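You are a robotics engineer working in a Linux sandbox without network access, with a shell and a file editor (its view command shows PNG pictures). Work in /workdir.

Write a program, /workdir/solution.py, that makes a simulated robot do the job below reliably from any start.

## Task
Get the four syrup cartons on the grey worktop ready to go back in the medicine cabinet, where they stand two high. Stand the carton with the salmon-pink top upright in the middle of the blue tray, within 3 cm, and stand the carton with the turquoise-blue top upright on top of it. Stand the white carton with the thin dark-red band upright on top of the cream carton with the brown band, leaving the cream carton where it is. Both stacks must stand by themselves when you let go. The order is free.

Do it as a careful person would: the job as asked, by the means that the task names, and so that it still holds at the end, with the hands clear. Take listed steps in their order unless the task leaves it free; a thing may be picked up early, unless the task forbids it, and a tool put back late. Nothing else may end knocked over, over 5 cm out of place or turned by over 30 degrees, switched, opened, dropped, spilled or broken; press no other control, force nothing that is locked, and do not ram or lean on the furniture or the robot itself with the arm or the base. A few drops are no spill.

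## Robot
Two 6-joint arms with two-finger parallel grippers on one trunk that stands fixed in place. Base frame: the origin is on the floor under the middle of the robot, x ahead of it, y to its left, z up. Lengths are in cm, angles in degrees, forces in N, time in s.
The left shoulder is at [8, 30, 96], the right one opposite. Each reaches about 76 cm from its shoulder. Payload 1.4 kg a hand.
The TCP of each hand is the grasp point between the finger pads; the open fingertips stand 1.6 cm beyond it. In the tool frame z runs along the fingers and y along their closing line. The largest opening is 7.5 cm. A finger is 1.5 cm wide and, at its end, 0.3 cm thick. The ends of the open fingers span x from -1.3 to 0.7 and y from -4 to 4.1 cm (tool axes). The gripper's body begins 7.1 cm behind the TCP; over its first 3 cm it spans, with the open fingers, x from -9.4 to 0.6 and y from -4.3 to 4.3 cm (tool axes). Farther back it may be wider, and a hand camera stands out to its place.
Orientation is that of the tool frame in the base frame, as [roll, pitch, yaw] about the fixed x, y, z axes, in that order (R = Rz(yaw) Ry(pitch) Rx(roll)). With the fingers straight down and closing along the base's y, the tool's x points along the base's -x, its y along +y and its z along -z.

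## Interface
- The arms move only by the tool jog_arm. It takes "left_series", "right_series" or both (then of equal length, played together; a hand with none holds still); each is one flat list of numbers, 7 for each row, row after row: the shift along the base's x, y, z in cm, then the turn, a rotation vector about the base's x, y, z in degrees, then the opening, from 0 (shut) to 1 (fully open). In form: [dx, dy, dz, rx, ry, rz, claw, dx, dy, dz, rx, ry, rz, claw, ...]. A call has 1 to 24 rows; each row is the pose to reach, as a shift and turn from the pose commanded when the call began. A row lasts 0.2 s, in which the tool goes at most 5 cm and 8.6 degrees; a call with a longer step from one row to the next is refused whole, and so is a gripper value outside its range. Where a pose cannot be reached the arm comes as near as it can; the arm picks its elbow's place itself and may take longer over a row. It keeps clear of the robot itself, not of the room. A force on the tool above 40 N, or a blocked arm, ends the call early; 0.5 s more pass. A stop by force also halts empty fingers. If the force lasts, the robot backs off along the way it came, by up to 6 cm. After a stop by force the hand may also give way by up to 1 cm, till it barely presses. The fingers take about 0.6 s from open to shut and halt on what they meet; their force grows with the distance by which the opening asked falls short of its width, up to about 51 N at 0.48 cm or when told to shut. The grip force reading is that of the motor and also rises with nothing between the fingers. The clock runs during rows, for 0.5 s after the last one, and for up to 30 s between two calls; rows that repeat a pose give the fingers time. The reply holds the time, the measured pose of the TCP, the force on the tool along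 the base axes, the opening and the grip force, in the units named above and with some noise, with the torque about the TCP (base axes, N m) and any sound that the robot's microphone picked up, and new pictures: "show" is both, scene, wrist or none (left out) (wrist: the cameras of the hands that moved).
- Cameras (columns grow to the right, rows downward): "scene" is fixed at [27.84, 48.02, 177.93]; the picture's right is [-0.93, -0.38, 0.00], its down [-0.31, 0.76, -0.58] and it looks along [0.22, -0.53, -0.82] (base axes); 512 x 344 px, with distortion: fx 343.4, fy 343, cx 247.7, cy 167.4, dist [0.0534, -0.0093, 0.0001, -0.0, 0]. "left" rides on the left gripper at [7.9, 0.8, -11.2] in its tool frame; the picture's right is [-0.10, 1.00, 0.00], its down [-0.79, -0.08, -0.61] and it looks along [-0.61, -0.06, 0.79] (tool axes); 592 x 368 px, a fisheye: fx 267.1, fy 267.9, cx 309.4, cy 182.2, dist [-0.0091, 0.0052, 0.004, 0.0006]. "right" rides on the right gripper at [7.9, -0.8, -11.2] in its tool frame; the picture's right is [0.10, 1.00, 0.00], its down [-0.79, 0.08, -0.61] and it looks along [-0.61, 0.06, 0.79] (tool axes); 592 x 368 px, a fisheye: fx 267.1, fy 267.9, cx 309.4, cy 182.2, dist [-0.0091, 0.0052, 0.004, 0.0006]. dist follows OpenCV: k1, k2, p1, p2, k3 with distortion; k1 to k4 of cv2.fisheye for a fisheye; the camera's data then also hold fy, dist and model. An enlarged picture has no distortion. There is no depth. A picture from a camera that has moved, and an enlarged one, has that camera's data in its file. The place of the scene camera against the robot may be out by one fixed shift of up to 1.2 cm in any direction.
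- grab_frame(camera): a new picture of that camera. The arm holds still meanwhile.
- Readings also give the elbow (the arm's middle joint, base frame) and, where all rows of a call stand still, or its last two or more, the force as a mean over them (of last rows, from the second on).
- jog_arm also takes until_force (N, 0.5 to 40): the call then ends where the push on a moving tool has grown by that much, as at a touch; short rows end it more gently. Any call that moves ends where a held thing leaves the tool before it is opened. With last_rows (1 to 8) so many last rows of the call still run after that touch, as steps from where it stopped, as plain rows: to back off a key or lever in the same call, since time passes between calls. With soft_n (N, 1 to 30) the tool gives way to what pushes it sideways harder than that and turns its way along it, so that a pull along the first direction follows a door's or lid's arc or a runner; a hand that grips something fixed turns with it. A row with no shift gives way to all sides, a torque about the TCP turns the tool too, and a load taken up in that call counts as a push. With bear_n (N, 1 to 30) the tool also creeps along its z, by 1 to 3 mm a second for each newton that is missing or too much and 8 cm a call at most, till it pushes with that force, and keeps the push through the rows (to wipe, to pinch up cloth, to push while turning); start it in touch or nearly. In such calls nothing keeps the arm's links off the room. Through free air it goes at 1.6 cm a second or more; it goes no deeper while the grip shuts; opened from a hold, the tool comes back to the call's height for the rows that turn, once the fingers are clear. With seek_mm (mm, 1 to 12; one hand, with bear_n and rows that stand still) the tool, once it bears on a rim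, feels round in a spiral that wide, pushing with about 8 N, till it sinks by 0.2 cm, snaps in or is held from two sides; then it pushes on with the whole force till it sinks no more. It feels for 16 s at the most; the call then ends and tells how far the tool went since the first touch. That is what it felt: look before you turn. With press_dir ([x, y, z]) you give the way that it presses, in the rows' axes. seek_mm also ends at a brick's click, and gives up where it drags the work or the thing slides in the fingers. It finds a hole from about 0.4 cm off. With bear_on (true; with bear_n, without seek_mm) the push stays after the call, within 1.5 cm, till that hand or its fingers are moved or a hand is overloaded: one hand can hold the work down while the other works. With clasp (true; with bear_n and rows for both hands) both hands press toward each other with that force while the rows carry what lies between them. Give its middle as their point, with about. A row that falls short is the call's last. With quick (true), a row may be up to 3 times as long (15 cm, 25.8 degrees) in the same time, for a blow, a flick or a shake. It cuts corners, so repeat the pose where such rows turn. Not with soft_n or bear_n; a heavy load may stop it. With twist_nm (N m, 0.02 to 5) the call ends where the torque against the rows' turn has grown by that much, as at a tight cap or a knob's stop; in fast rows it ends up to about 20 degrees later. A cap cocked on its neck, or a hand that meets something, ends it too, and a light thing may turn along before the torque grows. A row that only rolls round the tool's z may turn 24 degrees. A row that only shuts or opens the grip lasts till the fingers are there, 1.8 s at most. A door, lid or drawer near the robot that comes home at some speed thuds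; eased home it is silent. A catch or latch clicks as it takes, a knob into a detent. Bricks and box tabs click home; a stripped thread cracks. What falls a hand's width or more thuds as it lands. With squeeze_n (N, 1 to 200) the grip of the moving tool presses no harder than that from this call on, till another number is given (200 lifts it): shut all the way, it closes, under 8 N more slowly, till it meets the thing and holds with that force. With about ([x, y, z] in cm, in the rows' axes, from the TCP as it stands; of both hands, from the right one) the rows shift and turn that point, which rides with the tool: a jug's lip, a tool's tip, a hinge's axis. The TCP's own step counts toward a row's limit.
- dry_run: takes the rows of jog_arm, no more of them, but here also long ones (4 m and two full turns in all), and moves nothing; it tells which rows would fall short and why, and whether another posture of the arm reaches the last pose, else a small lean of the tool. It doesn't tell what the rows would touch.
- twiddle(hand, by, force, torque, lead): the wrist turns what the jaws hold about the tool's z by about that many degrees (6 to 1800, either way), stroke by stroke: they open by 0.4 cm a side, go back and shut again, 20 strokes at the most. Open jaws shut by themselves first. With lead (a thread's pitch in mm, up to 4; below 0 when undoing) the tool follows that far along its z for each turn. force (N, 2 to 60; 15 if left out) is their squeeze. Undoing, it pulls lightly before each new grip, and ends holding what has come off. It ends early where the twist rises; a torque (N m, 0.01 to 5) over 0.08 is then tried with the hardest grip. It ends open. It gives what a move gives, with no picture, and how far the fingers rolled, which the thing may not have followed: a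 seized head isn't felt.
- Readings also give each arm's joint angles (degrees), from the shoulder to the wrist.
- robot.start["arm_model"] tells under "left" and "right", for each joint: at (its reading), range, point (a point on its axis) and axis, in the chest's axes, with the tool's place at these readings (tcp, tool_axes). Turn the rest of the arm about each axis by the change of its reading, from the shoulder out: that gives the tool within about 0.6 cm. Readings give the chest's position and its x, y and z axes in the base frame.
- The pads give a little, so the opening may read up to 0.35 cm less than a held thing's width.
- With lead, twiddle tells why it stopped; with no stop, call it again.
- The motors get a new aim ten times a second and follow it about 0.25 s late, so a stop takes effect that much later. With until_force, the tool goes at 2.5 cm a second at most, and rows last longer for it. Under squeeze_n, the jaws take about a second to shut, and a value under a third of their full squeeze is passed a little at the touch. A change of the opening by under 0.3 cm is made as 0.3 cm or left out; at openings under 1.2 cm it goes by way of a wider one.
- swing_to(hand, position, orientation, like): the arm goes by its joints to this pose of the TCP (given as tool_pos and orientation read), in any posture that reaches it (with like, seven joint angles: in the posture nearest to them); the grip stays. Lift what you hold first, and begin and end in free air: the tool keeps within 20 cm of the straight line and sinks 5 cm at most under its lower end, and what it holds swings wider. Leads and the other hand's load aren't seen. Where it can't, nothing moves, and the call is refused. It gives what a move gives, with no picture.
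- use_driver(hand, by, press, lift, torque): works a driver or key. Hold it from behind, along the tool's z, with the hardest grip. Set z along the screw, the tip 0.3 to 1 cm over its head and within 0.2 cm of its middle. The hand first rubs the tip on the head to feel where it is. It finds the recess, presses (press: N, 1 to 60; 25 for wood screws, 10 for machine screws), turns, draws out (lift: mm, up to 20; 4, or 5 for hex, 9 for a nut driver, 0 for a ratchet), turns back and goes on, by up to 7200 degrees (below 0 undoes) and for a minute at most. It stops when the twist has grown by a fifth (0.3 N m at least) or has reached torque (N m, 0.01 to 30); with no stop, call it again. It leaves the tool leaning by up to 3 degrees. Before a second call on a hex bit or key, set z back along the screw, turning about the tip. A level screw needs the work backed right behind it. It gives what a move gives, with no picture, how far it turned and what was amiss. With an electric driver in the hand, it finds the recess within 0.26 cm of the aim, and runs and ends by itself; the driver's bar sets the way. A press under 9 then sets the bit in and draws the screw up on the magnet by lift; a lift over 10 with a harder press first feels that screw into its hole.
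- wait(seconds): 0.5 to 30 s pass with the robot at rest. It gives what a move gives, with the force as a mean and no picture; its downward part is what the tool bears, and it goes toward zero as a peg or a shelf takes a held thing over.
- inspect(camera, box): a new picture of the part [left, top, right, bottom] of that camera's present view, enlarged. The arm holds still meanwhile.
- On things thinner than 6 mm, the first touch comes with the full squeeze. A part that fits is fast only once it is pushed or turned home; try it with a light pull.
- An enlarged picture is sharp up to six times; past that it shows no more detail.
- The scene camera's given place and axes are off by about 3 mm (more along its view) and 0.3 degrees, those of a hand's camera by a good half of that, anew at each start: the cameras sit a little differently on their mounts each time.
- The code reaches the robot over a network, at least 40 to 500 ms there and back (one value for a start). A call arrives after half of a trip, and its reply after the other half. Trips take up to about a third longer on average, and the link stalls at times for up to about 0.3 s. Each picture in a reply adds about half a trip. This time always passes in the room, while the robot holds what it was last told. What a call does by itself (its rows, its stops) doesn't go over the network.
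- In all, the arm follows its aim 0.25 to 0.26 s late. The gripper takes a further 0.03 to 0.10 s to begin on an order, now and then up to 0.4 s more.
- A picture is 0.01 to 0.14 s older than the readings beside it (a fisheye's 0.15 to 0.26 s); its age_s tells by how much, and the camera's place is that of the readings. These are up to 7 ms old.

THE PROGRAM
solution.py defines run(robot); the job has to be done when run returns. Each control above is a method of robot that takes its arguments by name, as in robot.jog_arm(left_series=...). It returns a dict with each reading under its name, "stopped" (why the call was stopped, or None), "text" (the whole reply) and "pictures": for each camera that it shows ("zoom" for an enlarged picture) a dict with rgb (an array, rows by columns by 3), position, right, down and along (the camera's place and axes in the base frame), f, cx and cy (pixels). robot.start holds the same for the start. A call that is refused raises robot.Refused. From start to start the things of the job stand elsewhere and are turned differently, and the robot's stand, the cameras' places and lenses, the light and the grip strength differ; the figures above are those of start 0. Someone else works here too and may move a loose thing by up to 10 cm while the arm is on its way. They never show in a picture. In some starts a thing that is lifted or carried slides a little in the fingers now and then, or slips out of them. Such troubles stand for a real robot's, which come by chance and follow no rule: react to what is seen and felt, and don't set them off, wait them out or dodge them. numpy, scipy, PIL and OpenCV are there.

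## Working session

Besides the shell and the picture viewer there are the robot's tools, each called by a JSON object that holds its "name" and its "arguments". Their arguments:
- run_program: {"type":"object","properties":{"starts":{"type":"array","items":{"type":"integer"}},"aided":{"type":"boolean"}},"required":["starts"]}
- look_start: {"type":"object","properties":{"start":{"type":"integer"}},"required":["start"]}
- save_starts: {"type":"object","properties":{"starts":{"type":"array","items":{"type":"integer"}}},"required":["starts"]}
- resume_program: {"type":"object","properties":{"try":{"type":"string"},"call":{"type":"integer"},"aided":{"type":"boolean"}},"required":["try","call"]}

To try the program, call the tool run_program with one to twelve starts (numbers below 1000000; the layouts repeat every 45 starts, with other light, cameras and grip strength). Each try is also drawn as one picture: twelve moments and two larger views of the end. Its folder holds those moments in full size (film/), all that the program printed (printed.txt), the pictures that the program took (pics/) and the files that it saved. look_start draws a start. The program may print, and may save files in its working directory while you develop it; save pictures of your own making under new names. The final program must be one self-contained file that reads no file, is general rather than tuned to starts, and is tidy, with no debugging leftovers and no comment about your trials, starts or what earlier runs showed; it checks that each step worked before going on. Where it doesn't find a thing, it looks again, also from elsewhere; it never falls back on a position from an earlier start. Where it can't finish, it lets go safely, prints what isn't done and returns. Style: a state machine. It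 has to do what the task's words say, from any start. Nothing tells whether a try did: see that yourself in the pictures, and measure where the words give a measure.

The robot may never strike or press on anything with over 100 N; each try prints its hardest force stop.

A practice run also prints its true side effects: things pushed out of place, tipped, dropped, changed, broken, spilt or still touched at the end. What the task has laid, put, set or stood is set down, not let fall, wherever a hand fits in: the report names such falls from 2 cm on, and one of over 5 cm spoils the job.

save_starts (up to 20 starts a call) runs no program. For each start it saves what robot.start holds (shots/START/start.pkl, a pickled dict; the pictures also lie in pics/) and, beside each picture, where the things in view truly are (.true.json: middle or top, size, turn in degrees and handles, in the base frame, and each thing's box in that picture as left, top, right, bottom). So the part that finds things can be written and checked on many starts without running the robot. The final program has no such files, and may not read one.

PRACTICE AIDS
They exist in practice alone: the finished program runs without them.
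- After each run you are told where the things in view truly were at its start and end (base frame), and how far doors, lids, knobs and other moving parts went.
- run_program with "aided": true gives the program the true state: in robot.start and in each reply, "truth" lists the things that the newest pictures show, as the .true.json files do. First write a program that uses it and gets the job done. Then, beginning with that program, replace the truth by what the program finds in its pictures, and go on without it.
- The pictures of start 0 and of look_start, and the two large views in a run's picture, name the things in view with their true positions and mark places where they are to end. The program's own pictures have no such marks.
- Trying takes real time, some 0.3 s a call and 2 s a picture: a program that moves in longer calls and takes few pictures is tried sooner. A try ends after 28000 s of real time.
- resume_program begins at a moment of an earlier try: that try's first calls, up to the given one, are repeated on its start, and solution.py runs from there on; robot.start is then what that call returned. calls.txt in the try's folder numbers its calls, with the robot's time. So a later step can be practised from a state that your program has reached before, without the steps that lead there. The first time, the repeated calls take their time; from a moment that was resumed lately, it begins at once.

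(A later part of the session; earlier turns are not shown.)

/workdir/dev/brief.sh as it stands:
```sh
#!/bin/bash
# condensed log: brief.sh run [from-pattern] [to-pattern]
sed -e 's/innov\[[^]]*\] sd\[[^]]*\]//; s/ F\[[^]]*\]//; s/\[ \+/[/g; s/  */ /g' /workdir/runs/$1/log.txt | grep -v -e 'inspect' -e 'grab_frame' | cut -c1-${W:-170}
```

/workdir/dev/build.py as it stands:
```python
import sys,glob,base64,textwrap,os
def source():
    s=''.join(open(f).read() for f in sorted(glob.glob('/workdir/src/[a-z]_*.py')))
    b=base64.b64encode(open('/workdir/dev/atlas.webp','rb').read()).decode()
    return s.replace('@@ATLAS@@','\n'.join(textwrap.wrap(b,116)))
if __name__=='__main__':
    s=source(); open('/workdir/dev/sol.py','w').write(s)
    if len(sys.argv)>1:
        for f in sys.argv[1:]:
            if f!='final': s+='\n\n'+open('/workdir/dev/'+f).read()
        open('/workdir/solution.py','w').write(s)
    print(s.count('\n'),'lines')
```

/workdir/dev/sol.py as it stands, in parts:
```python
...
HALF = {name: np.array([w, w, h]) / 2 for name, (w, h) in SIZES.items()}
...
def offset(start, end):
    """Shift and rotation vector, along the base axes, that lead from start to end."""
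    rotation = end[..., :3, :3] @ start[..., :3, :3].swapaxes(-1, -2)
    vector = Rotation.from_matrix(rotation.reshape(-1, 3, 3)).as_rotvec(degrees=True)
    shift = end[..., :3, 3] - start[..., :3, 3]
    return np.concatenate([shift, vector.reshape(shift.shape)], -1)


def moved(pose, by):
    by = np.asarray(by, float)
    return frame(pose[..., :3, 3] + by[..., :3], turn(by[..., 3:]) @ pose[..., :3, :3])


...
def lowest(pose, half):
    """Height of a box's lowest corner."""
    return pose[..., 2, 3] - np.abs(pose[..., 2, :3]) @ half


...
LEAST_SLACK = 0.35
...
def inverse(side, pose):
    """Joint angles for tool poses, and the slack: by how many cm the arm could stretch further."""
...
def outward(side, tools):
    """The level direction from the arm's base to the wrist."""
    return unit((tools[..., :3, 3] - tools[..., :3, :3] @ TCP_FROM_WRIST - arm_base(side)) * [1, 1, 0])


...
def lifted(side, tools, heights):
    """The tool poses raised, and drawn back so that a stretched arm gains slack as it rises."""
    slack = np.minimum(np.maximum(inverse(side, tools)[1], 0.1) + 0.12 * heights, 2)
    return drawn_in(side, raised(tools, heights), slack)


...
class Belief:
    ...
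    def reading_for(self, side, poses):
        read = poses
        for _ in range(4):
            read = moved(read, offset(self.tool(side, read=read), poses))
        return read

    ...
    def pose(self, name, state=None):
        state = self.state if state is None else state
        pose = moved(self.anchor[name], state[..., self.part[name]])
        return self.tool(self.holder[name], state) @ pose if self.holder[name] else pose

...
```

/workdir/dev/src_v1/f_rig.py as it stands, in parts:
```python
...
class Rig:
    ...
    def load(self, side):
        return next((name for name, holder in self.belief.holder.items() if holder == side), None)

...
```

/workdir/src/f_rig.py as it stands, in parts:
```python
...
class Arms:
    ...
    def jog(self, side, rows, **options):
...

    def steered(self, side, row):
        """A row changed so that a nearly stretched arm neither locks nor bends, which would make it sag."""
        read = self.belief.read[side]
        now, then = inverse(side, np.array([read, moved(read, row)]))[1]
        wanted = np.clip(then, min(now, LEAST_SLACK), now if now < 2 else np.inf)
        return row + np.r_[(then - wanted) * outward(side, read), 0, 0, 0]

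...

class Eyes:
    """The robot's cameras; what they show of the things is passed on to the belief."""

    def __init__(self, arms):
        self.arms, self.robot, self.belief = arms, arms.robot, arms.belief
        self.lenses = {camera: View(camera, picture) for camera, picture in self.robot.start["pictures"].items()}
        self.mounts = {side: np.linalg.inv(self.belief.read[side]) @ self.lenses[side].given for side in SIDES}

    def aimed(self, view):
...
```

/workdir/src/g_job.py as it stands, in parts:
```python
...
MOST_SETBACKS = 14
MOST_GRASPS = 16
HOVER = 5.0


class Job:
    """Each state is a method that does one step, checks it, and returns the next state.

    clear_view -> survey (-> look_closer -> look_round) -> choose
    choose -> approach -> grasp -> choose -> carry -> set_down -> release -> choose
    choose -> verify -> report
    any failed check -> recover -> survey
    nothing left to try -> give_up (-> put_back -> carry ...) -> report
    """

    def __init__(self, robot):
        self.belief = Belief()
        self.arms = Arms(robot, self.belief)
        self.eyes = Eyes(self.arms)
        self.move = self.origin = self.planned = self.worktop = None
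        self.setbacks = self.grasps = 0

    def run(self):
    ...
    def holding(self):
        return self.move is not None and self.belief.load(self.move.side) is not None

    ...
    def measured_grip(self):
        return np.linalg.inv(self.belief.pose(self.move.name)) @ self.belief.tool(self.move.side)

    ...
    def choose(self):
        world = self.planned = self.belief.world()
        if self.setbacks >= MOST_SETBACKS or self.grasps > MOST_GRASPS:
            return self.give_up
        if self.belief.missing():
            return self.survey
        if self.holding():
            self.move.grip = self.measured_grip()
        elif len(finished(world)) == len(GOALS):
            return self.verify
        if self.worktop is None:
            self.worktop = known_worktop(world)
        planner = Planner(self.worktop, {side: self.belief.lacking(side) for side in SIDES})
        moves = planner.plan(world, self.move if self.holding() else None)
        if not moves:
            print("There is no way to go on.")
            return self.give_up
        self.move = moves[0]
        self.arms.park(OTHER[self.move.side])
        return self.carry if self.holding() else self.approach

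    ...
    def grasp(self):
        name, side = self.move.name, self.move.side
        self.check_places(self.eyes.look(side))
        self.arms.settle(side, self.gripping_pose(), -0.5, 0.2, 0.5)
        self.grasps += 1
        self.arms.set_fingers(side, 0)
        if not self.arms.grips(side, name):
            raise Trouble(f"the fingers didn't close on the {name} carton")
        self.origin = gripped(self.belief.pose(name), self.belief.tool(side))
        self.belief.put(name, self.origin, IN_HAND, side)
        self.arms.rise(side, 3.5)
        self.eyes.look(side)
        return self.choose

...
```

View /workdir/runs/023_start181/film.png

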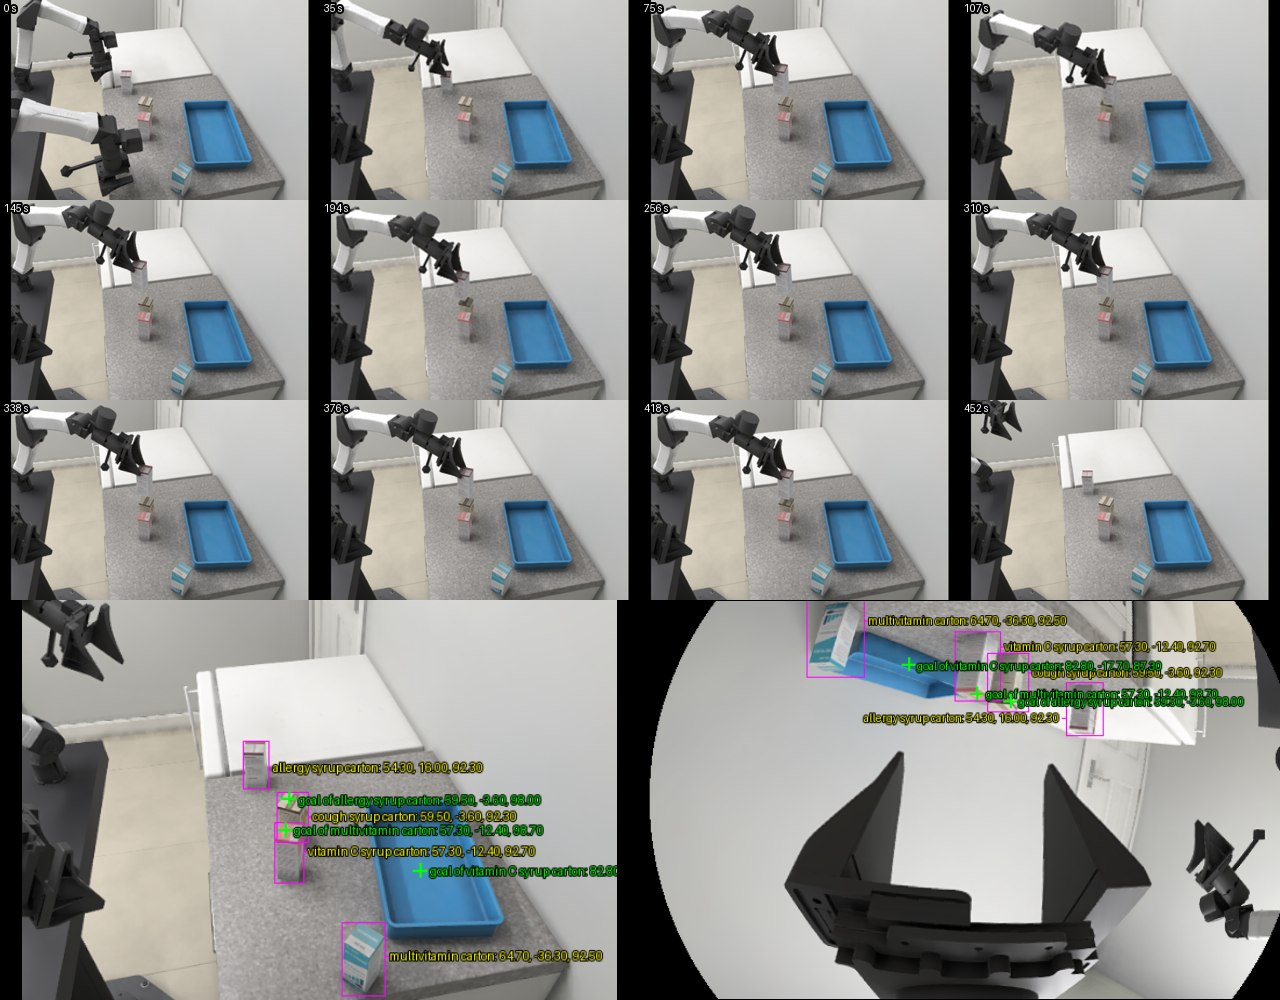

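```bash
cd /workdir/dev; W=200 ./brief.sh 023_start181 | grep -v -e ' pink ' -e turquoise -e 'tray ' | sed -n 60,150p
```

```text
 #39 t65.8 l 3r d[0.21 -0.16 -0.50] -> [58.89 -2.54 105.96] err[0.04 0.02 -0.13] 0.3deg sl1.65 o4.58 g22.2 
 #40 t67.1 l 3r d[0.00 0.00 -0.50] -> [59.26 -2.75 105.99] err[0.37 -0.21 0.53] 1.4deg sl1.85 o4.58 g22.4 
 #41 t68.4 l 3r d[0.00 0.00 -0.50] -> [59.44 -2.85 105.94] err[0.18 -0.10 0.45] 0.8deg sl2.03 o4.58 g22.5 
 left white True q0.91/36 grip[-0.20 -1.95 4.20] p27.9 tilt1.4 low97.85 T err[0.90 -0.56 0.06] tilt=2
 scene white True q0.66/25 grip[-0.22 -1.98 4.22] p28.0 tilt1.6 low97.80 T err[0.87 -0.61 0.01] tilt=2
 scene cream True q0.76/10 T err[0.75 -0.56 -0.04] tilt=2
 right cream True q0.77/32 T err[0.78 -0.56 -0.04] tilt=2
 right white True q0.83/34 grip[-0.22 -1.95 4.22] p28.2 tilt1.8 low97.79 T err[0.88 -0.58 0.02] tilt=2
 scene white True q0.62/21 grip[-0.22 -1.95 4.22] p28.2 tilt1.8 low97.79 T err[0.88 -0.59 0.01] tilt=2
 scene cream True q0.63/8 T err[0.79 -0.56 -0.04] tilt=1
TROUBLE the white carton didn't touch down where it should
PRINT Setback: the white carton didn't touch down where it should.
== recover white
 #46 t72.7 l 8r d[-2.57 1.39 5.00] -> [56.88 -1.30 108.24] err[0.01 0.16 -2.70] 3.3deg sl1.85 o4.58 g21.4 
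 #47 t75.0 l 8r d[-0.02 -0.17 2.69] -> [56.94 -1.46 110.82] err[0.08 0.01 -0.11] 0.4deg sl1.47 o4.58 g22.0 
== survey white
 scene white True q0.46/16 q0.55/19 grip[-0.22 -1.94 4.23] p28.2 tilt1.5 low102.65 T err[0.76 -0.61 0.06] tilt=1
 scene cream True q0.77/21 T err[0.89 -0.66 0.06]
 left white True q0.92/37 grip[-0.19 -1.94 4.19] p28.2 tilt1.4 low102.62 T err[0.79 -0.54 0.02] tilt=1
 right cream True q0.52/21 T err[0.88 -0.66 0.06]
 right white True q0.47/18 q0.47/18 grip[-0.20 -1.94 4.19] p28.3 tilt1.5 low102.60 T err[0.82 -0.59 0.01] tilt=1
== choose white
 PLAN wh l c0 p28 s2.0 b1.2 l0 cream[60.08 -4.26] | pi r c18 p11 s0.6 b1.5 l4 tray[81.34 -18.90] | tu r c24 p9 s1.2 b1.5 l8 pink[80.66 -19.00] 0.4s [0.55 -0.15]
== carry white
 route clear 5.0 top 112 0.1s
 #51 t78.4 l 3r d[-0.96 0.50 0.13] -> [56.07 -0.95 111.70] err[0.09 0.01 0.75] 1.2deg sl1.57 o4.58 g22.3 
 left white True q0.92/37 grip[-0.20 -1.95 4.20] p28.1 tilt1.1 low103.49 T err[0.85 -0.58 -0.01] tilt=1
 scene white True q0.67/27 grip[-0.21 -1.97 4.20] p28.1 tilt1.1 low103.49 T err[0.88 -0.61 -0.02] tilt=1
 scene cream True q0.81/22 T err[0.88 -0.66 0.06]
 right cream True q0.75/35 T err[0.88 -0.65 0.06]
 right white True q0.80/32 grip[-0.21 -1.94 4.19] p28.2 tilt1.1 low103.52 T err[0.85 -0.57 0.02] tilt=1
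 scene white True q0.47/17 q0.47/17 grip[-0.21 -1.94 4.19] p28.2 tilt1.1 low103.52 T err[0.84 -0.57 0.02] tilt=1
 scene cream True q0.78/21 T err[0.87 -0.65 0.06]
== set_down white
 #56 t81.9 l 4r d[-0.62 0.30 0.02] -> [55.36 -0.54 111.73] err[-0.09 0.11 0.01] 0.4deg sl1.67 o4.58 g21.6 
 #57 t83.2 l 3r d[0.70 -0.44 -1.00] -> [55.44 -0.76 111.80] err[-0.62 0.22 1.07] 0.4deg sl1.59 o4.58 g21.4 
 #58 t84.5 l 3r d[0.66 -0.30 -1.00] -> [56.09 -1.17 111.21] err[-0.01 -0.11 0.41] 0.9deg sl1.71 o4.58 g21.7 
 #59 t85.8 l 3r d[0.41 -0.12 -1.00] -> [56.61 -1.39 109.72] err[0.11 -0.10 -0.49] 0.5deg sl1.74 o4.58 g22.1 
 #60 t87.1 l 3r d[0.72 -0.34 -1.00] -> [57.22 -1.81 108.88] err[-0.11 -0.08 0.16] 0.2deg sl1.77 o4.58 g21.9 
 #61 t88.4 l 3r d[0.64 -0.23 -1.00] -> [57.72 -2.08 108.04] err[-0.14 -0.04 0.16] 0.1deg sl1.80 o4.58 g21.9 
 #62 t89.7 l 3r d[0.46 -0.13 -0.72] -> [58.08 -2.14 107.22] err[-0.10 0.07 -0.10] 0.3deg sl1.85 o4.58 g21.9 
 #63 t90.9 l 3r d[0.34 -0.17 -0.50] -> [58.50 -2.35 106.18] err[0.08 -0.04 -0.54] 0.9deg sl1.73 o4.58 g22.0 
 #64 t92.2 l 3r d[0.44 -0.28 -0.50] -> [59.02 -2.63 106.15] err[0.08 0.00 0.47] 0.8deg sl1.83 o4.58 g21.8 
 #65 t93.5 l 3r d[0.00 0.00 -0.50] -> [59.18 -2.71 105.95] err[0.16 -0.08 0.30] 0.4deg sl1.96 o4.58 g21.3 
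 #66 t94.8 l 3r d[0.00 0.00 -0.50] -> [59.56 -2.95 106.04] err[0.38 -0.24 0.59] 1.7deg sl2.22 o4.58 g22.5 
 #67 t96.1 l 3r d[0.00 0.00 -0.50] -> [59.70 -3.01 106.07] err[0.14 -0.06 0.53] 0.9deg sl2.44 o4.58 g22.1 
 #68 t97.4 l 3r d[0.00 0.00 -0.50] -> [59.86 -3.10 106.09] err[0.16 -0.09 0.52] 1.1deg sl2.71 o4.58 g22.5 
 left white True q0.92/37 grip[-0.18 -1.96 4.22] p27.9 tilt4.3 low97.97 T err[0.88 -0.48 -0.01] tilt=5
 scene white True q0.66/25 grip[-0.20 -1.98 4.24] p27.9 tilt4.5 low98.02 T err[0.83 -0.61 0.03] tilt=5
 scene cream False q0.26/4 q0.27/4 T err[0.28 -0.36 -0.24] tilt=6
 right cream False q0.51/21 GATED T err[0.28 -0.36 -0.24] tilt=6
 right white True q0.82/33 grip[-0.20 -1.96 4.23] p28.0 tilt4.6 low98.02 T err[0.81 -0.58 0.04] tilt=5
 scene white True q0.59/20 q0.59/20 grip[-0.21 -1.96 4.24] p28.0 tilt4.6 low98.02 T err[0.81 -0.59 0.04] tilt=5
 scene cream False q0.23/3 q0.24/3 T err[0.28 -0.37 -0.24] tilt=6
 scene white True q0.74/16 grip[-0.21 -1.97 4.24] p28.0 tilt4.6 low98.01 T err[0.82 -0.60 0.03] tilt=5
 scene cream False q0.27/4 q0.27/4 T err[0.28 -0.37 -0.24] tilt=6
TROUBLE no longer in place: cream
PRINT Setback: no longer in place: cream.
== recover white
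== survey white
 scene white True q0.50/17 q0.50/17 grip[-0.21 -1.96 4.24] p28.0 tilt4.6 low98.01 T err[0.81 -0.59 0.03] tilt=5
 identify scene cream at[62.20 9.60 92.35] tilt0 False q0.03/0 q0.00/0 q0.00/0 q0.00/0 
 identify scene cream at[60.20 -7.20 92.35] tilt0 False q0.19/4 q0.34/7 q0.19/4 q0.15/2 
 identify scene cream at[56.60 -6.40 92.35] tilt0 False q0.01/0 q0.09/1 q0.02/0 q0.08/1 
 identify scene cream at[78.60 -46.40 92.35] tilt0 False q0.33/6 q0.01/0 q0.41/7 q0.08/2 
 identify scene cream at[59.40 -20.40 92.35] tilt0 False q0.11/4 q0.02/1 q0.06/2 q0.02/1 
 identify scene cream at[91.80 -1.20 92.35] tilt0 False q0.02/0 q0.03/1 q0.03/1 q0.10/4 
 identify scene cream at[66.20 8.40 92.35] tilt0 False q0.16/2 q0.04/0 q0.15/2 q0.00/0 
 identify scene cream at[83.80 -46.40 92.35] tilt0 False q0.27/7 q0.01/0 q0.28/7 q0.06/2 
 left white True q0.92/37 grip[-0.19 -1.95 4.26] p27.9 tilt4.6 low98.00 T err[0.90 -0.68 0.12] tilt=4
 identify left cream at[63.80 -24.80 92.35] tilt0 False q0.00/0 q0.00/0 q0.00/0 q0.00/0 
 identify left cream at[95.80 -38.40 92.35] tilt0 False q0.00/0 q0.00/0 q0.00/0 q0.00/0 
 identify left cream at[95.80 -18.80 92.35] tilt0 False q0.02/0 q0.00/0 q0.00/0 q0.00/0 
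 right white True q0.47/17 q0.47/17 grip[-0.19 -1.96 4.27] p27.9 tilt4.6 low97.97 T err[0.91 -0.67 0.08] tilt=4
 identify right cream at[60.60 -3.60 92.35] tilt0 True q0.48/18 q0.06/2 q0.53/21 q0.48/13 T err[1.39 -0.64 -0.14] tilt=4
== choose white
 PLAN wh l c0 p28 s2.0 b1.1 l0 cream[60.99 -4.44] | pi r c18 p11 s0.6 b1.5 l4 tray[81.38 -18.89] | tu r c24 p9 s1.2 b1.5 l8 pink[80.70 -18.99] 0.4s [0.63 -0.13]
== carry white
 route clear 2.2 top 112 0.1s
 #89 t115.4 l 7r d[-3.23 3.00 4.82] -> [56.37 0.05 107.46] err[-0.26 0.15 -3.45] 5.3deg sl1.60 o4.58 g22.1 
 left white True q0.94/37 grip[-0.18 -1.88 4.18] p28.0 tilt5.4 low98.84 T err[0.91 -0.47 0.01] tilt=6
 scene white True q0.69/27 grip[-0.20 -1.92 4.19] p27.9 tilt5.5 low98.79 T err[0.92 -0.57 -0.04] tilt=6
 scene cream False q0.37/12 q0.78/22 GATED T err[1.70 -0.84 0.06]
 right cream True q0.52/18 T err[1.48 -0.83 0.06]
 right white True q0.84/25 grip[-0.20 -1.90 4.19] p28.0 tilt5.4 low98.82 T err[0.90 -0.54 -0.02] tilt=6
 scene white True q0.56/20 q0.56/20 grip[-0.20 -1.90 4.18] p28.0 tilt5.4 low98.82 T err[0.90 -0.53 -0.01] tilt=6
 scene cream False q0.23/7 q0.24/7 T err[1.47 -0.83 0.06]
== set_down white
 #94 t120.7 l 9r d[1.51 -1.16 1.41] -> [57.55 -0.73 109.54] err[-0.33 0.38 0.67] 0.3deg sl1.57 o4.58 g21.9 
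 #95 t122.0 l 3r d[0.48 -0.44 -1.00] -> [57.93 -1.13 109.27] err[-0.10 0.04 0.73] 1.1deg sl1.68 o4.58 g21.6 
 #96 t123.3 l 3r d[0.26 -0.20 -1.00] -> [58.16 -1.35 108.48] err[-0.03 -0.02 0.21] 0.5deg sl1.77 o4.58 g21.7 
```

```bash
cd /workdir/dev; for s in 182 185 191; do echo "--- $s"; W=190 ./brief.sh 023_start$s | grep -v -e ' white ' -e ' cream ' -e 'tray ' | grep -B20 -A3 TROUBLE; done
```

```text
--- 182
 #114 t158.6 r 3r d[0.69 0.29 -1.00] -> [70.33 -0.06 113.31] err[-0.54 -0.25 1.38] 0.3deg sl1.61 o4.48 g15.8 
 #115 t159.7 r 3r d[0.44 0.20 -1.00] -> [70.78 0.19 112.53] err[0.01 0.05 0.22] 0.5deg sl1.59 o4.48 g16.2 
 #116 t160.9 r 3r d[0.43 0.16 -1.00] -> [71.19 0.37 111.61] err[-0.02 0.02 0.08] 0.2deg sl1.52 o4.48 g15.7 
 #117 t162.1 r 3r d[0.50 0.19 -1.00] -> [71.74 0.39 110.57] err[0.05 -0.17 -0.04] 0.1deg sl1.40 o4.48 g15.8 
 #118 t163.6 r 3r d[0.38 0.30 -0.69] -> [72.14 0.85 109.94] err[0.02 0.16 0.06] 0.2deg sl1.15 o4.48 g15.6 
 #119 t164.8 r 3r d[0.26 0.05 -0.50] -> [72.35 0.87 109.22] err[-0.05 -0.03 -0.22] 0.4deg sl1.13 o4.48 g15.8 
 #120 t166.4 r 3r d[0.37 0.16 -0.50] -> [72.84 1.03 108.79] err[0.12 0.00 0.07] 0.2deg sl0.85 o4.48 g16.0 
 #121 t168.3 r 3r d[0.14 0.10 -0.50] -> [72.96 1.06 108.55] err[-0.02 -0.07 0.26] 0.4deg sl0.90 o4.48 g15.7 
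 #122 t169.7 r 3r d[0.00 0.00 -0.50] -> [73.12 1.14 108.58] err[0.16 0.08 0.53] 1.3deg sl0.99 o4.48 g15.7 
 #123 t171.3 r 3r d[0.00 0.00 -0.50] -> [73.15 1.27 108.75] err[0.03 0.13 0.67] 1.6deg sl1.16 o4.48 g15.8 
 #124 t172.8 r 3r d[0.00 0.00 -0.50] -> [73.14 1.21 108.64] err[-0.01 -0.06 0.39] 0.5deg sl1.31 o4.48 g15.9 
 right turquoise True q0.77/24 grip[1.59 -0.04 3.93] p8.4 tilt11.5 low98.99 T err[0.55 -0.74 0.03] tilt=12
 scene turquoise True q0.89/29 grip[1.59 -0.04 3.93] p8.5 tilt11.7 low98.96 T err[0.55 -0.69 0.01] tilt=12
 scene pink False q0.74/24 GATED T err[0.25 -0.86 -0.10] tilt=3
 left pink False q0.79/39 GATED T err[0.26 -0.86 -0.10] tilt=3
 left turquoise True q0.85/35 grip[1.59 -0.04 3.93] p8.5 tilt11.7 low99.00 T err[0.54 -0.65 0.05] tilt=12
 scene turquoise True q0.88/28 grip[1.59 -0.04 3.93] p8.5 tilt11.8 low99.00 T err[0.54 -0.66 0.05] tilt=12
 scene pink False q0.67/22 GATED T err[0.26 -0.86 -0.10] tilt=3
 scene pink False q0.76/25 GATED T err[0.25 -0.86 -0.10] tilt=3
 scene turquoise True q0.93/19 grip[1.59 -0.04 3.93] p8.5 tilt11.8 low99.00 T err[0.54 -0.66 0.05] tilt=12
TROUBLE no longer in place: pink
PRINT Setback: no longer in place: pink.
== recover turquoise
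== survey turquoise
--- 185
 scene pink True q0.68/15 T err[0.22 0.55 0.00]
== set_down turquoise
 #109 t204.0 r 6r d[-0.34 0.14 -0.00] -> [73.78 -14.95 111.71] err[0.41 0.07 -1.95] 2.1deg sl1.96 o4.46 g16.0 
 #110 t206.1 r 5r d[0.86 0.22 0.00] -> [74.11 -14.82 113.22] err[-0.53 -0.09 1.51] 1.1deg sl1.85 o4.46 g16.8 
 #111 t207.7 r 3r d[0.26 0.04 -1.00] -> [74.31 -14.76 112.85] err[-0.06 0.02 0.63] 0.8deg sl1.86 o4.46 g15.9 
 #112 t209.2 r 3r d[0.24 0.02 -1.00] -> [74.55 -14.67 111.78] err[-0.00 0.07 -0.07] 0.2deg sl1.89 o4.46 g16.2 
 #113 t210.8 r 3r d[0.47 0.05 -1.00] -> [75.00 -14.52 110.18] err[-0.02 0.10 -0.60] 0.8deg sl1.88 o4.46 g16.0 
 #114 t212.4 r 3r d[0.67 0.06 -0.59] -> [75.75 -14.42 109.97] err[0.08 0.04 0.38] 0.5deg sl1.52 o4.46 g17.0 
 #115 t214.0 r 3r d[0.20 0.01 -0.52] -> [75.89 -14.47 109.81] err[-0.06 -0.06 0.36] 0.4deg sl1.52 o4.46 g17.0 
 #116 t215.5 r 3r d[0.16 0.06 -0.50] -> [76.00 -14.40 109.28] err[-0.05 0.01 -0.03] 0.2deg sl1.54 o4.46 g16.2 
 #117 t217.4 r 3r d[0.30 0.06 -0.50] -> [76.38 -14.29 108.45] err[0.08 0.05 -0.33] 0.2deg sl1.44 o4.46 g16.6 
 #118 t218.9 r 3r d[0.00 0.00 -0.50] -> [76.47 -14.34 108.50] err[0.09 -0.05 0.55] 0.6deg sl1.50 o4.46 g16.2 
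 #119 t220.5 r 3r d[0.00 0.00 -0.50] -> [76.68 -14.25 108.64] err[0.21 0.09 0.64] 1.5deg sl1.61 o4.46 g16.0 
 #120 t222.1 r 3r d[0.00 0.00 -0.50] -> [76.75 -14.26 108.68] err[0.07 -0.01 0.54] 1.0deg sl1.77 o4.46 g16.6 
 right turquoise True q0.72/22 grip[0.00 1.21 3.80] p8.5 tilt6.9 low99.04 T err[0.09 0.47 -0.02] tilt=7
 scene pink False q0.02/0 q0.02/0 T err[-0.18 0.46 -0.10] tilt=3
 left pink False q0.67/31 GATED T err[-0.18 0.46 -0.10] tilt=3
 left turquoise True q0.61/21 grip[-0.00 1.22 3.80] p8.6 tilt7.0 low99.04 T err[0.11 0.58 0.08] tilt=7
 scene pink False q0.04/1 q0.04/1 T err[-0.18 0.46 -0.10] tilt=3
 scene pink False q0.01/0 q0.01/0 T err[-0.18 0.46 -0.10] tilt=3
TROUBLE no longer in place: pink
PRINT Setback: no longer in place: pink.
== recover turquoise
== survey turquoise
--- 191
 #162 t348.2 l 3r d[0.97 -0.27 -1.00] -> [72.47 8.17 114.32] err[-0.69 0.21 2.04] 1.1deg sl1.80 o4.48 g17.7 
 #163 t349.7 l 3r d[0.37 -0.10 -1.00] -> [72.97 8.06 113.29] err[0.13 -0.01 -0.03] 0.5deg sl1.82 o4.48 g17.1 
 #164 t351.2 l 3r d[0.42 -0.15 -1.00] -> [73.46 7.79 111.83] err[0.07 -0.12 -0.46] 0.4deg sl1.76 o4.48 g17.5 
 #165 t352.7 l 3r d[0.59 -0.12 -0.76] -> [74.03 7.64 111.30] err[-0.02 -0.03 0.23] 0.3deg sl1.54 o4.48 g17.3 
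 #166 t354.2 l 3r d[0.33 -0.06 -0.58] -> [74.25 7.61 110.76] err[-0.11 0.03 0.04] 0.1deg sl1.50 o4.48 g16.9 
 #167 t355.8 l 3r d[0.37 -0.10 -0.50] -> [74.70 7.51 110.08] err[0.08 0.00 -0.18] 0.2deg sl1.35 o4.48 g17.2 
 #168 t357.3 l 3r d[0.32 -0.12 -0.50] -> [75.08 7.34 109.94] err[0.06 -0.05 0.36] 0.7deg sl1.16 o4.48 g17.1 
 #169 t358.8 l 3r d[0.00 0.00 -0.50] -> [75.25 7.31 109.73] err[0.17 -0.03 0.29] 0.6deg sl1.22 o4.48 g17.2 
 #170 t360.3 l 3r d[0.00 0.00 -0.50] -> [75.24 7.26 109.82] err[-0.01 -0.05 0.59] 1.3deg sl1.46 o4.48 g16.8 
 #171 t361.8 l 3r d[0.00 0.00 -0.50] -> [75.37 7.21 109.84] err[0.13 -0.05 0.52] 0.9deg sl1.52 o4.48 g16.5 
 #172 t363.4 l 3r d[0.00 0.00 -0.50] -> [75.36 7.28 109.83] err[-0.01 0.07 0.49] 0.6deg sl1.69 o4.48 g17.3 
 left turquoise True q0.73/22 grip[0.11 1.04 3.91] p7.8 tilt7.5 low99.01 T err[-0.69 0.21 -0.03] tilt=8
 scene turquoise True q0.76/16 grip[0.12 1.02 3.91] p8.0 tilt7.9 low99.07 T err[-0.73 0.16 0.04] tilt=8
 scene pink False q0.41/10 q0.41/10 GATED T err[-1.14 0.24 -0.09] tilt=4
 right pink False q0.72/32 GATED T err[-1.14 0.24 -0.09] tilt=4
 right turquoise True q0.62/20 grip[0.12 1.01 3.91] p8.1 tilt7.9 low99.02 T err[-0.74 0.14 -0.01] tilt=8
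 scene turquoise True q0.66/13 grip[0.12 1.01 3.91] p8.1 tilt7.9 low99.03 T err[-0.74 0.13 -0.00] tilt=8
 scene pink False q0.28/4 q0.29/4 T err[-1.14 0.24 -0.09] tilt=4
 scene pink False q0.41/10 q0.41/10 GATED T err[-1.14 0.24 -0.09] tilt=3
 scene turquoise True q0.76/9 grip[0.12 1.01 3.91] p8.1 tilt7.9 low99.03 T err[-0.74 0.13 -0.01] tilt=8
TROUBLE no longer in place: pink
PRINT Setback: no longer in place: pink.
== recover turquoise
== survey turquoise
```

```bash
cd /workdir && python - <<'E'
import re
p='src/f_rig.py'; s=open(p).read()
old=s[s.index('    def steered(self'):s.index('class Eyes:')]
new='''    def steered(self, side, row, end):
        """A row changed so that a nearly stretched arm neither locks nor, short of need at the end, bends and sags."""
        read = self.belief.read[side]
        now, then, last = inverse(side, np.array([read, moved(read, row), self.belief.reading_for(side, end)]))[1]
        wanted = np.clip(then, min(now, LEAST_SLACK), max(now, last) if now < 2 else np.inf)
        return row + np.r_[(then - wanted) * outward(side, read), 0, 0, 0]

    def touch_down(self, side, landing):
        """Lower the tool toward a pose in short steps, until it sinks no more because its load is borne."""
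        name, idle = self.belief.load(side), 0
        floor = lowest(landing @ np.linalg.inv(self.belief.tool(side)) @ self.belief.pose(name), HALF[name])
        for _ in range(30):
            tool = self.belief.tool(side)
            height = lowest(self.belief.pose(name), HALF[name]) - floor
            if idle > np.clip(2.5 * height, 0.3, 3.5) or height < -1:
                return
            step = np.clip(height / 3, 0.5, 1)
            row = np.array([0, 0, -step, 0, 0, 0])
            if height > (1 if idle else 0.2):
                aim = self.belief.reading_for(side, lifted(side, landing, max(height - step, 0)))
                row += np.clip(0.7 * offset(self.belief.read[side], aim), -2, 2) * [1, 1, 0, 1, 1, 1]
                row = self.steered(side, row, landing)
            self.jog(side, np.array([row / 2, row, row]))
            idle = idle + step if tool[2, 3] - self.belief.tool(side)[2, 3] < step / 3 else 0


'''
s=s.replace(old,new); open(p,'w').write(s)
p='src/g_job.py'; s=open(p).read()
s=s.replace("MOST_GRASPS = 16\n","MOST_GRASPS = 16\nSETBACKS_PER_GRIP = 3\n")
s=s.replace("        self.setbacks = self.grasps = 0\n","        self.setbacks = self.setbacks_at_grasp = self.grasps = 0\n")
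s=s.replace("""        if self.holding():
            self.move.grip = self.measured_grip()
""","""        if self.holding() and self.setbacks - self.setbacks_at_grasp >= SETBACKS_PER_GRIP:
            return self.put_back
        if self.holding():
            self.move.grip = self.measured_grip()
""")
s=s.replace("        self.grasps += 1\n","        self.grasps, self.setbacks_at_grasp = self.grasps + 1, self.setbacks\n")
s=s.replace("""    any failed check -> recover -> survey
    nothing left to try -> give_up (-> put_back -> carry ...) -> report
""","""    any failed check -> recover -> survey
    a grip that keeps failing -> put_back -> carry
    nothing left to try -> give_up (-> put_back) -> report
""")
open(p,'w').write(s)
E
cd dev && python build.py hooks.py; W=200 ./brief.sh 023_start180 | grep -v -e 'scene' -e 'tray ' | grep -B8 -A22 TROUBLE
```

```text
1771 lines
 right cream True q0.83/28 T err[0.40 -0.20 0.05]
 right pink True q0.72/23 grip[1.61 -0.29 3.09] p19.4 tilt0.9 low90.58 T err[0.32 -0.29 0.02] tilt=1
 right white True q0.87/29 T err[0.43 -0.21 0.05]
== choose pink
 PLAN pi r c20 p19 s1.6 b2.6 l8 tray[79.27 -10.39] | tu r c26 p11 s1.7 b1.5 l8 pink[79.01 -10.63] 0.1s [0.22 0.14]
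== carry pink
 route clear 3.3 top 104 0.1s
 #68 t101.2 r 16r d[20.39 7.84 1.78] -> [67.98 -13.98 107.43] err[-7.35 -4.08 5.65] 11.4deg sl7.34 o2.54 g0.1 stopped in row 9 (right hand): the held thing left the tool; the commanded pose is now the
TROUBLE the right arm stopped: stopped in row 9 (right hand): the held thing left the tool; the commanded pose is now the measured one
PRINT Setback: the right arm stopped: stopped in row 9 (right hand): the held thing left the tool; the commanded pose is now the measured one.
== recover pink
 #69 t103.0 r 4r d[0.00 0.00 0.00] -> [67.98 -14.06 107.45] err[0.00 -0.08 0.02] 0.1deg sl7.35 o5.62 g0.0 
 #70 t105.3 r 8r d[-0.00 -0.00 5.00] -> [67.92 -14.03 112.65] err[-0.06 0.03 0.20] 0.4deg sl4.91 o5.62 g0.0 
== survey pink
 left white True q0.68/34 T err[0.42 -0.22 0.05]
 left cream True q0.54/24 T err[0.39 -0.21 0.05]
 left turquoise True q0.52/10 T err[0.34 -0.36 0.00]
== choose pink
 PLAN pi r c32 p20 s1.7 b2.5 l8 tray[79.27 -10.40] | tu r c26 p11 s1.7 b1.5 l8 pink[79.01 -10.64] 3.9s [0.23 0.13]
== approach pink
 route clear 6.0 top 112 0.1s
 #75 t113.4 r 8r d[-6.19 -1.89 -8.71] -> [61.80 -15.77 103.72] err[0.07 0.15 -0.22] 0.8deg sl11.83 o5.62 g0.0 
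 right pink True q0.90/9 T err[0.38 -0.37 -0.00]
 right turquoise True q0.90/9 T err[0.33 -0.36 0.00]
 #79 t116.2 r 4r d[0.00 0.00 0.00] -> [61.78 -15.83 103.59] err[-0.02 -0.06 -0.13] 0.6deg sl11.90 o7.51 g0.0 
 #80 t117.8 r 5r d[-0.06 -0.36 -1.19] -> [61.68 -16.05 102.48] err[-0.04 0.14 0.08] 0.1deg sl12.80 o7.51 g0.1 
 right pink True q0.88/13 T err[0.39 -0.34 0.00]
 right turquoise True q0.86/12 T err[0.33 -0.36 0.00]
 right white True q0.88/7 T err[0.42 -0.21 0.05]
 #82 t120.8 r 10r d[0.08 -0.20 -6.05] -> [61.77 -16.37 97.30] err[0.01 -0.12 0.87] 0.9deg sl15.23 o7.51 g0.0 
== grasp pink
```

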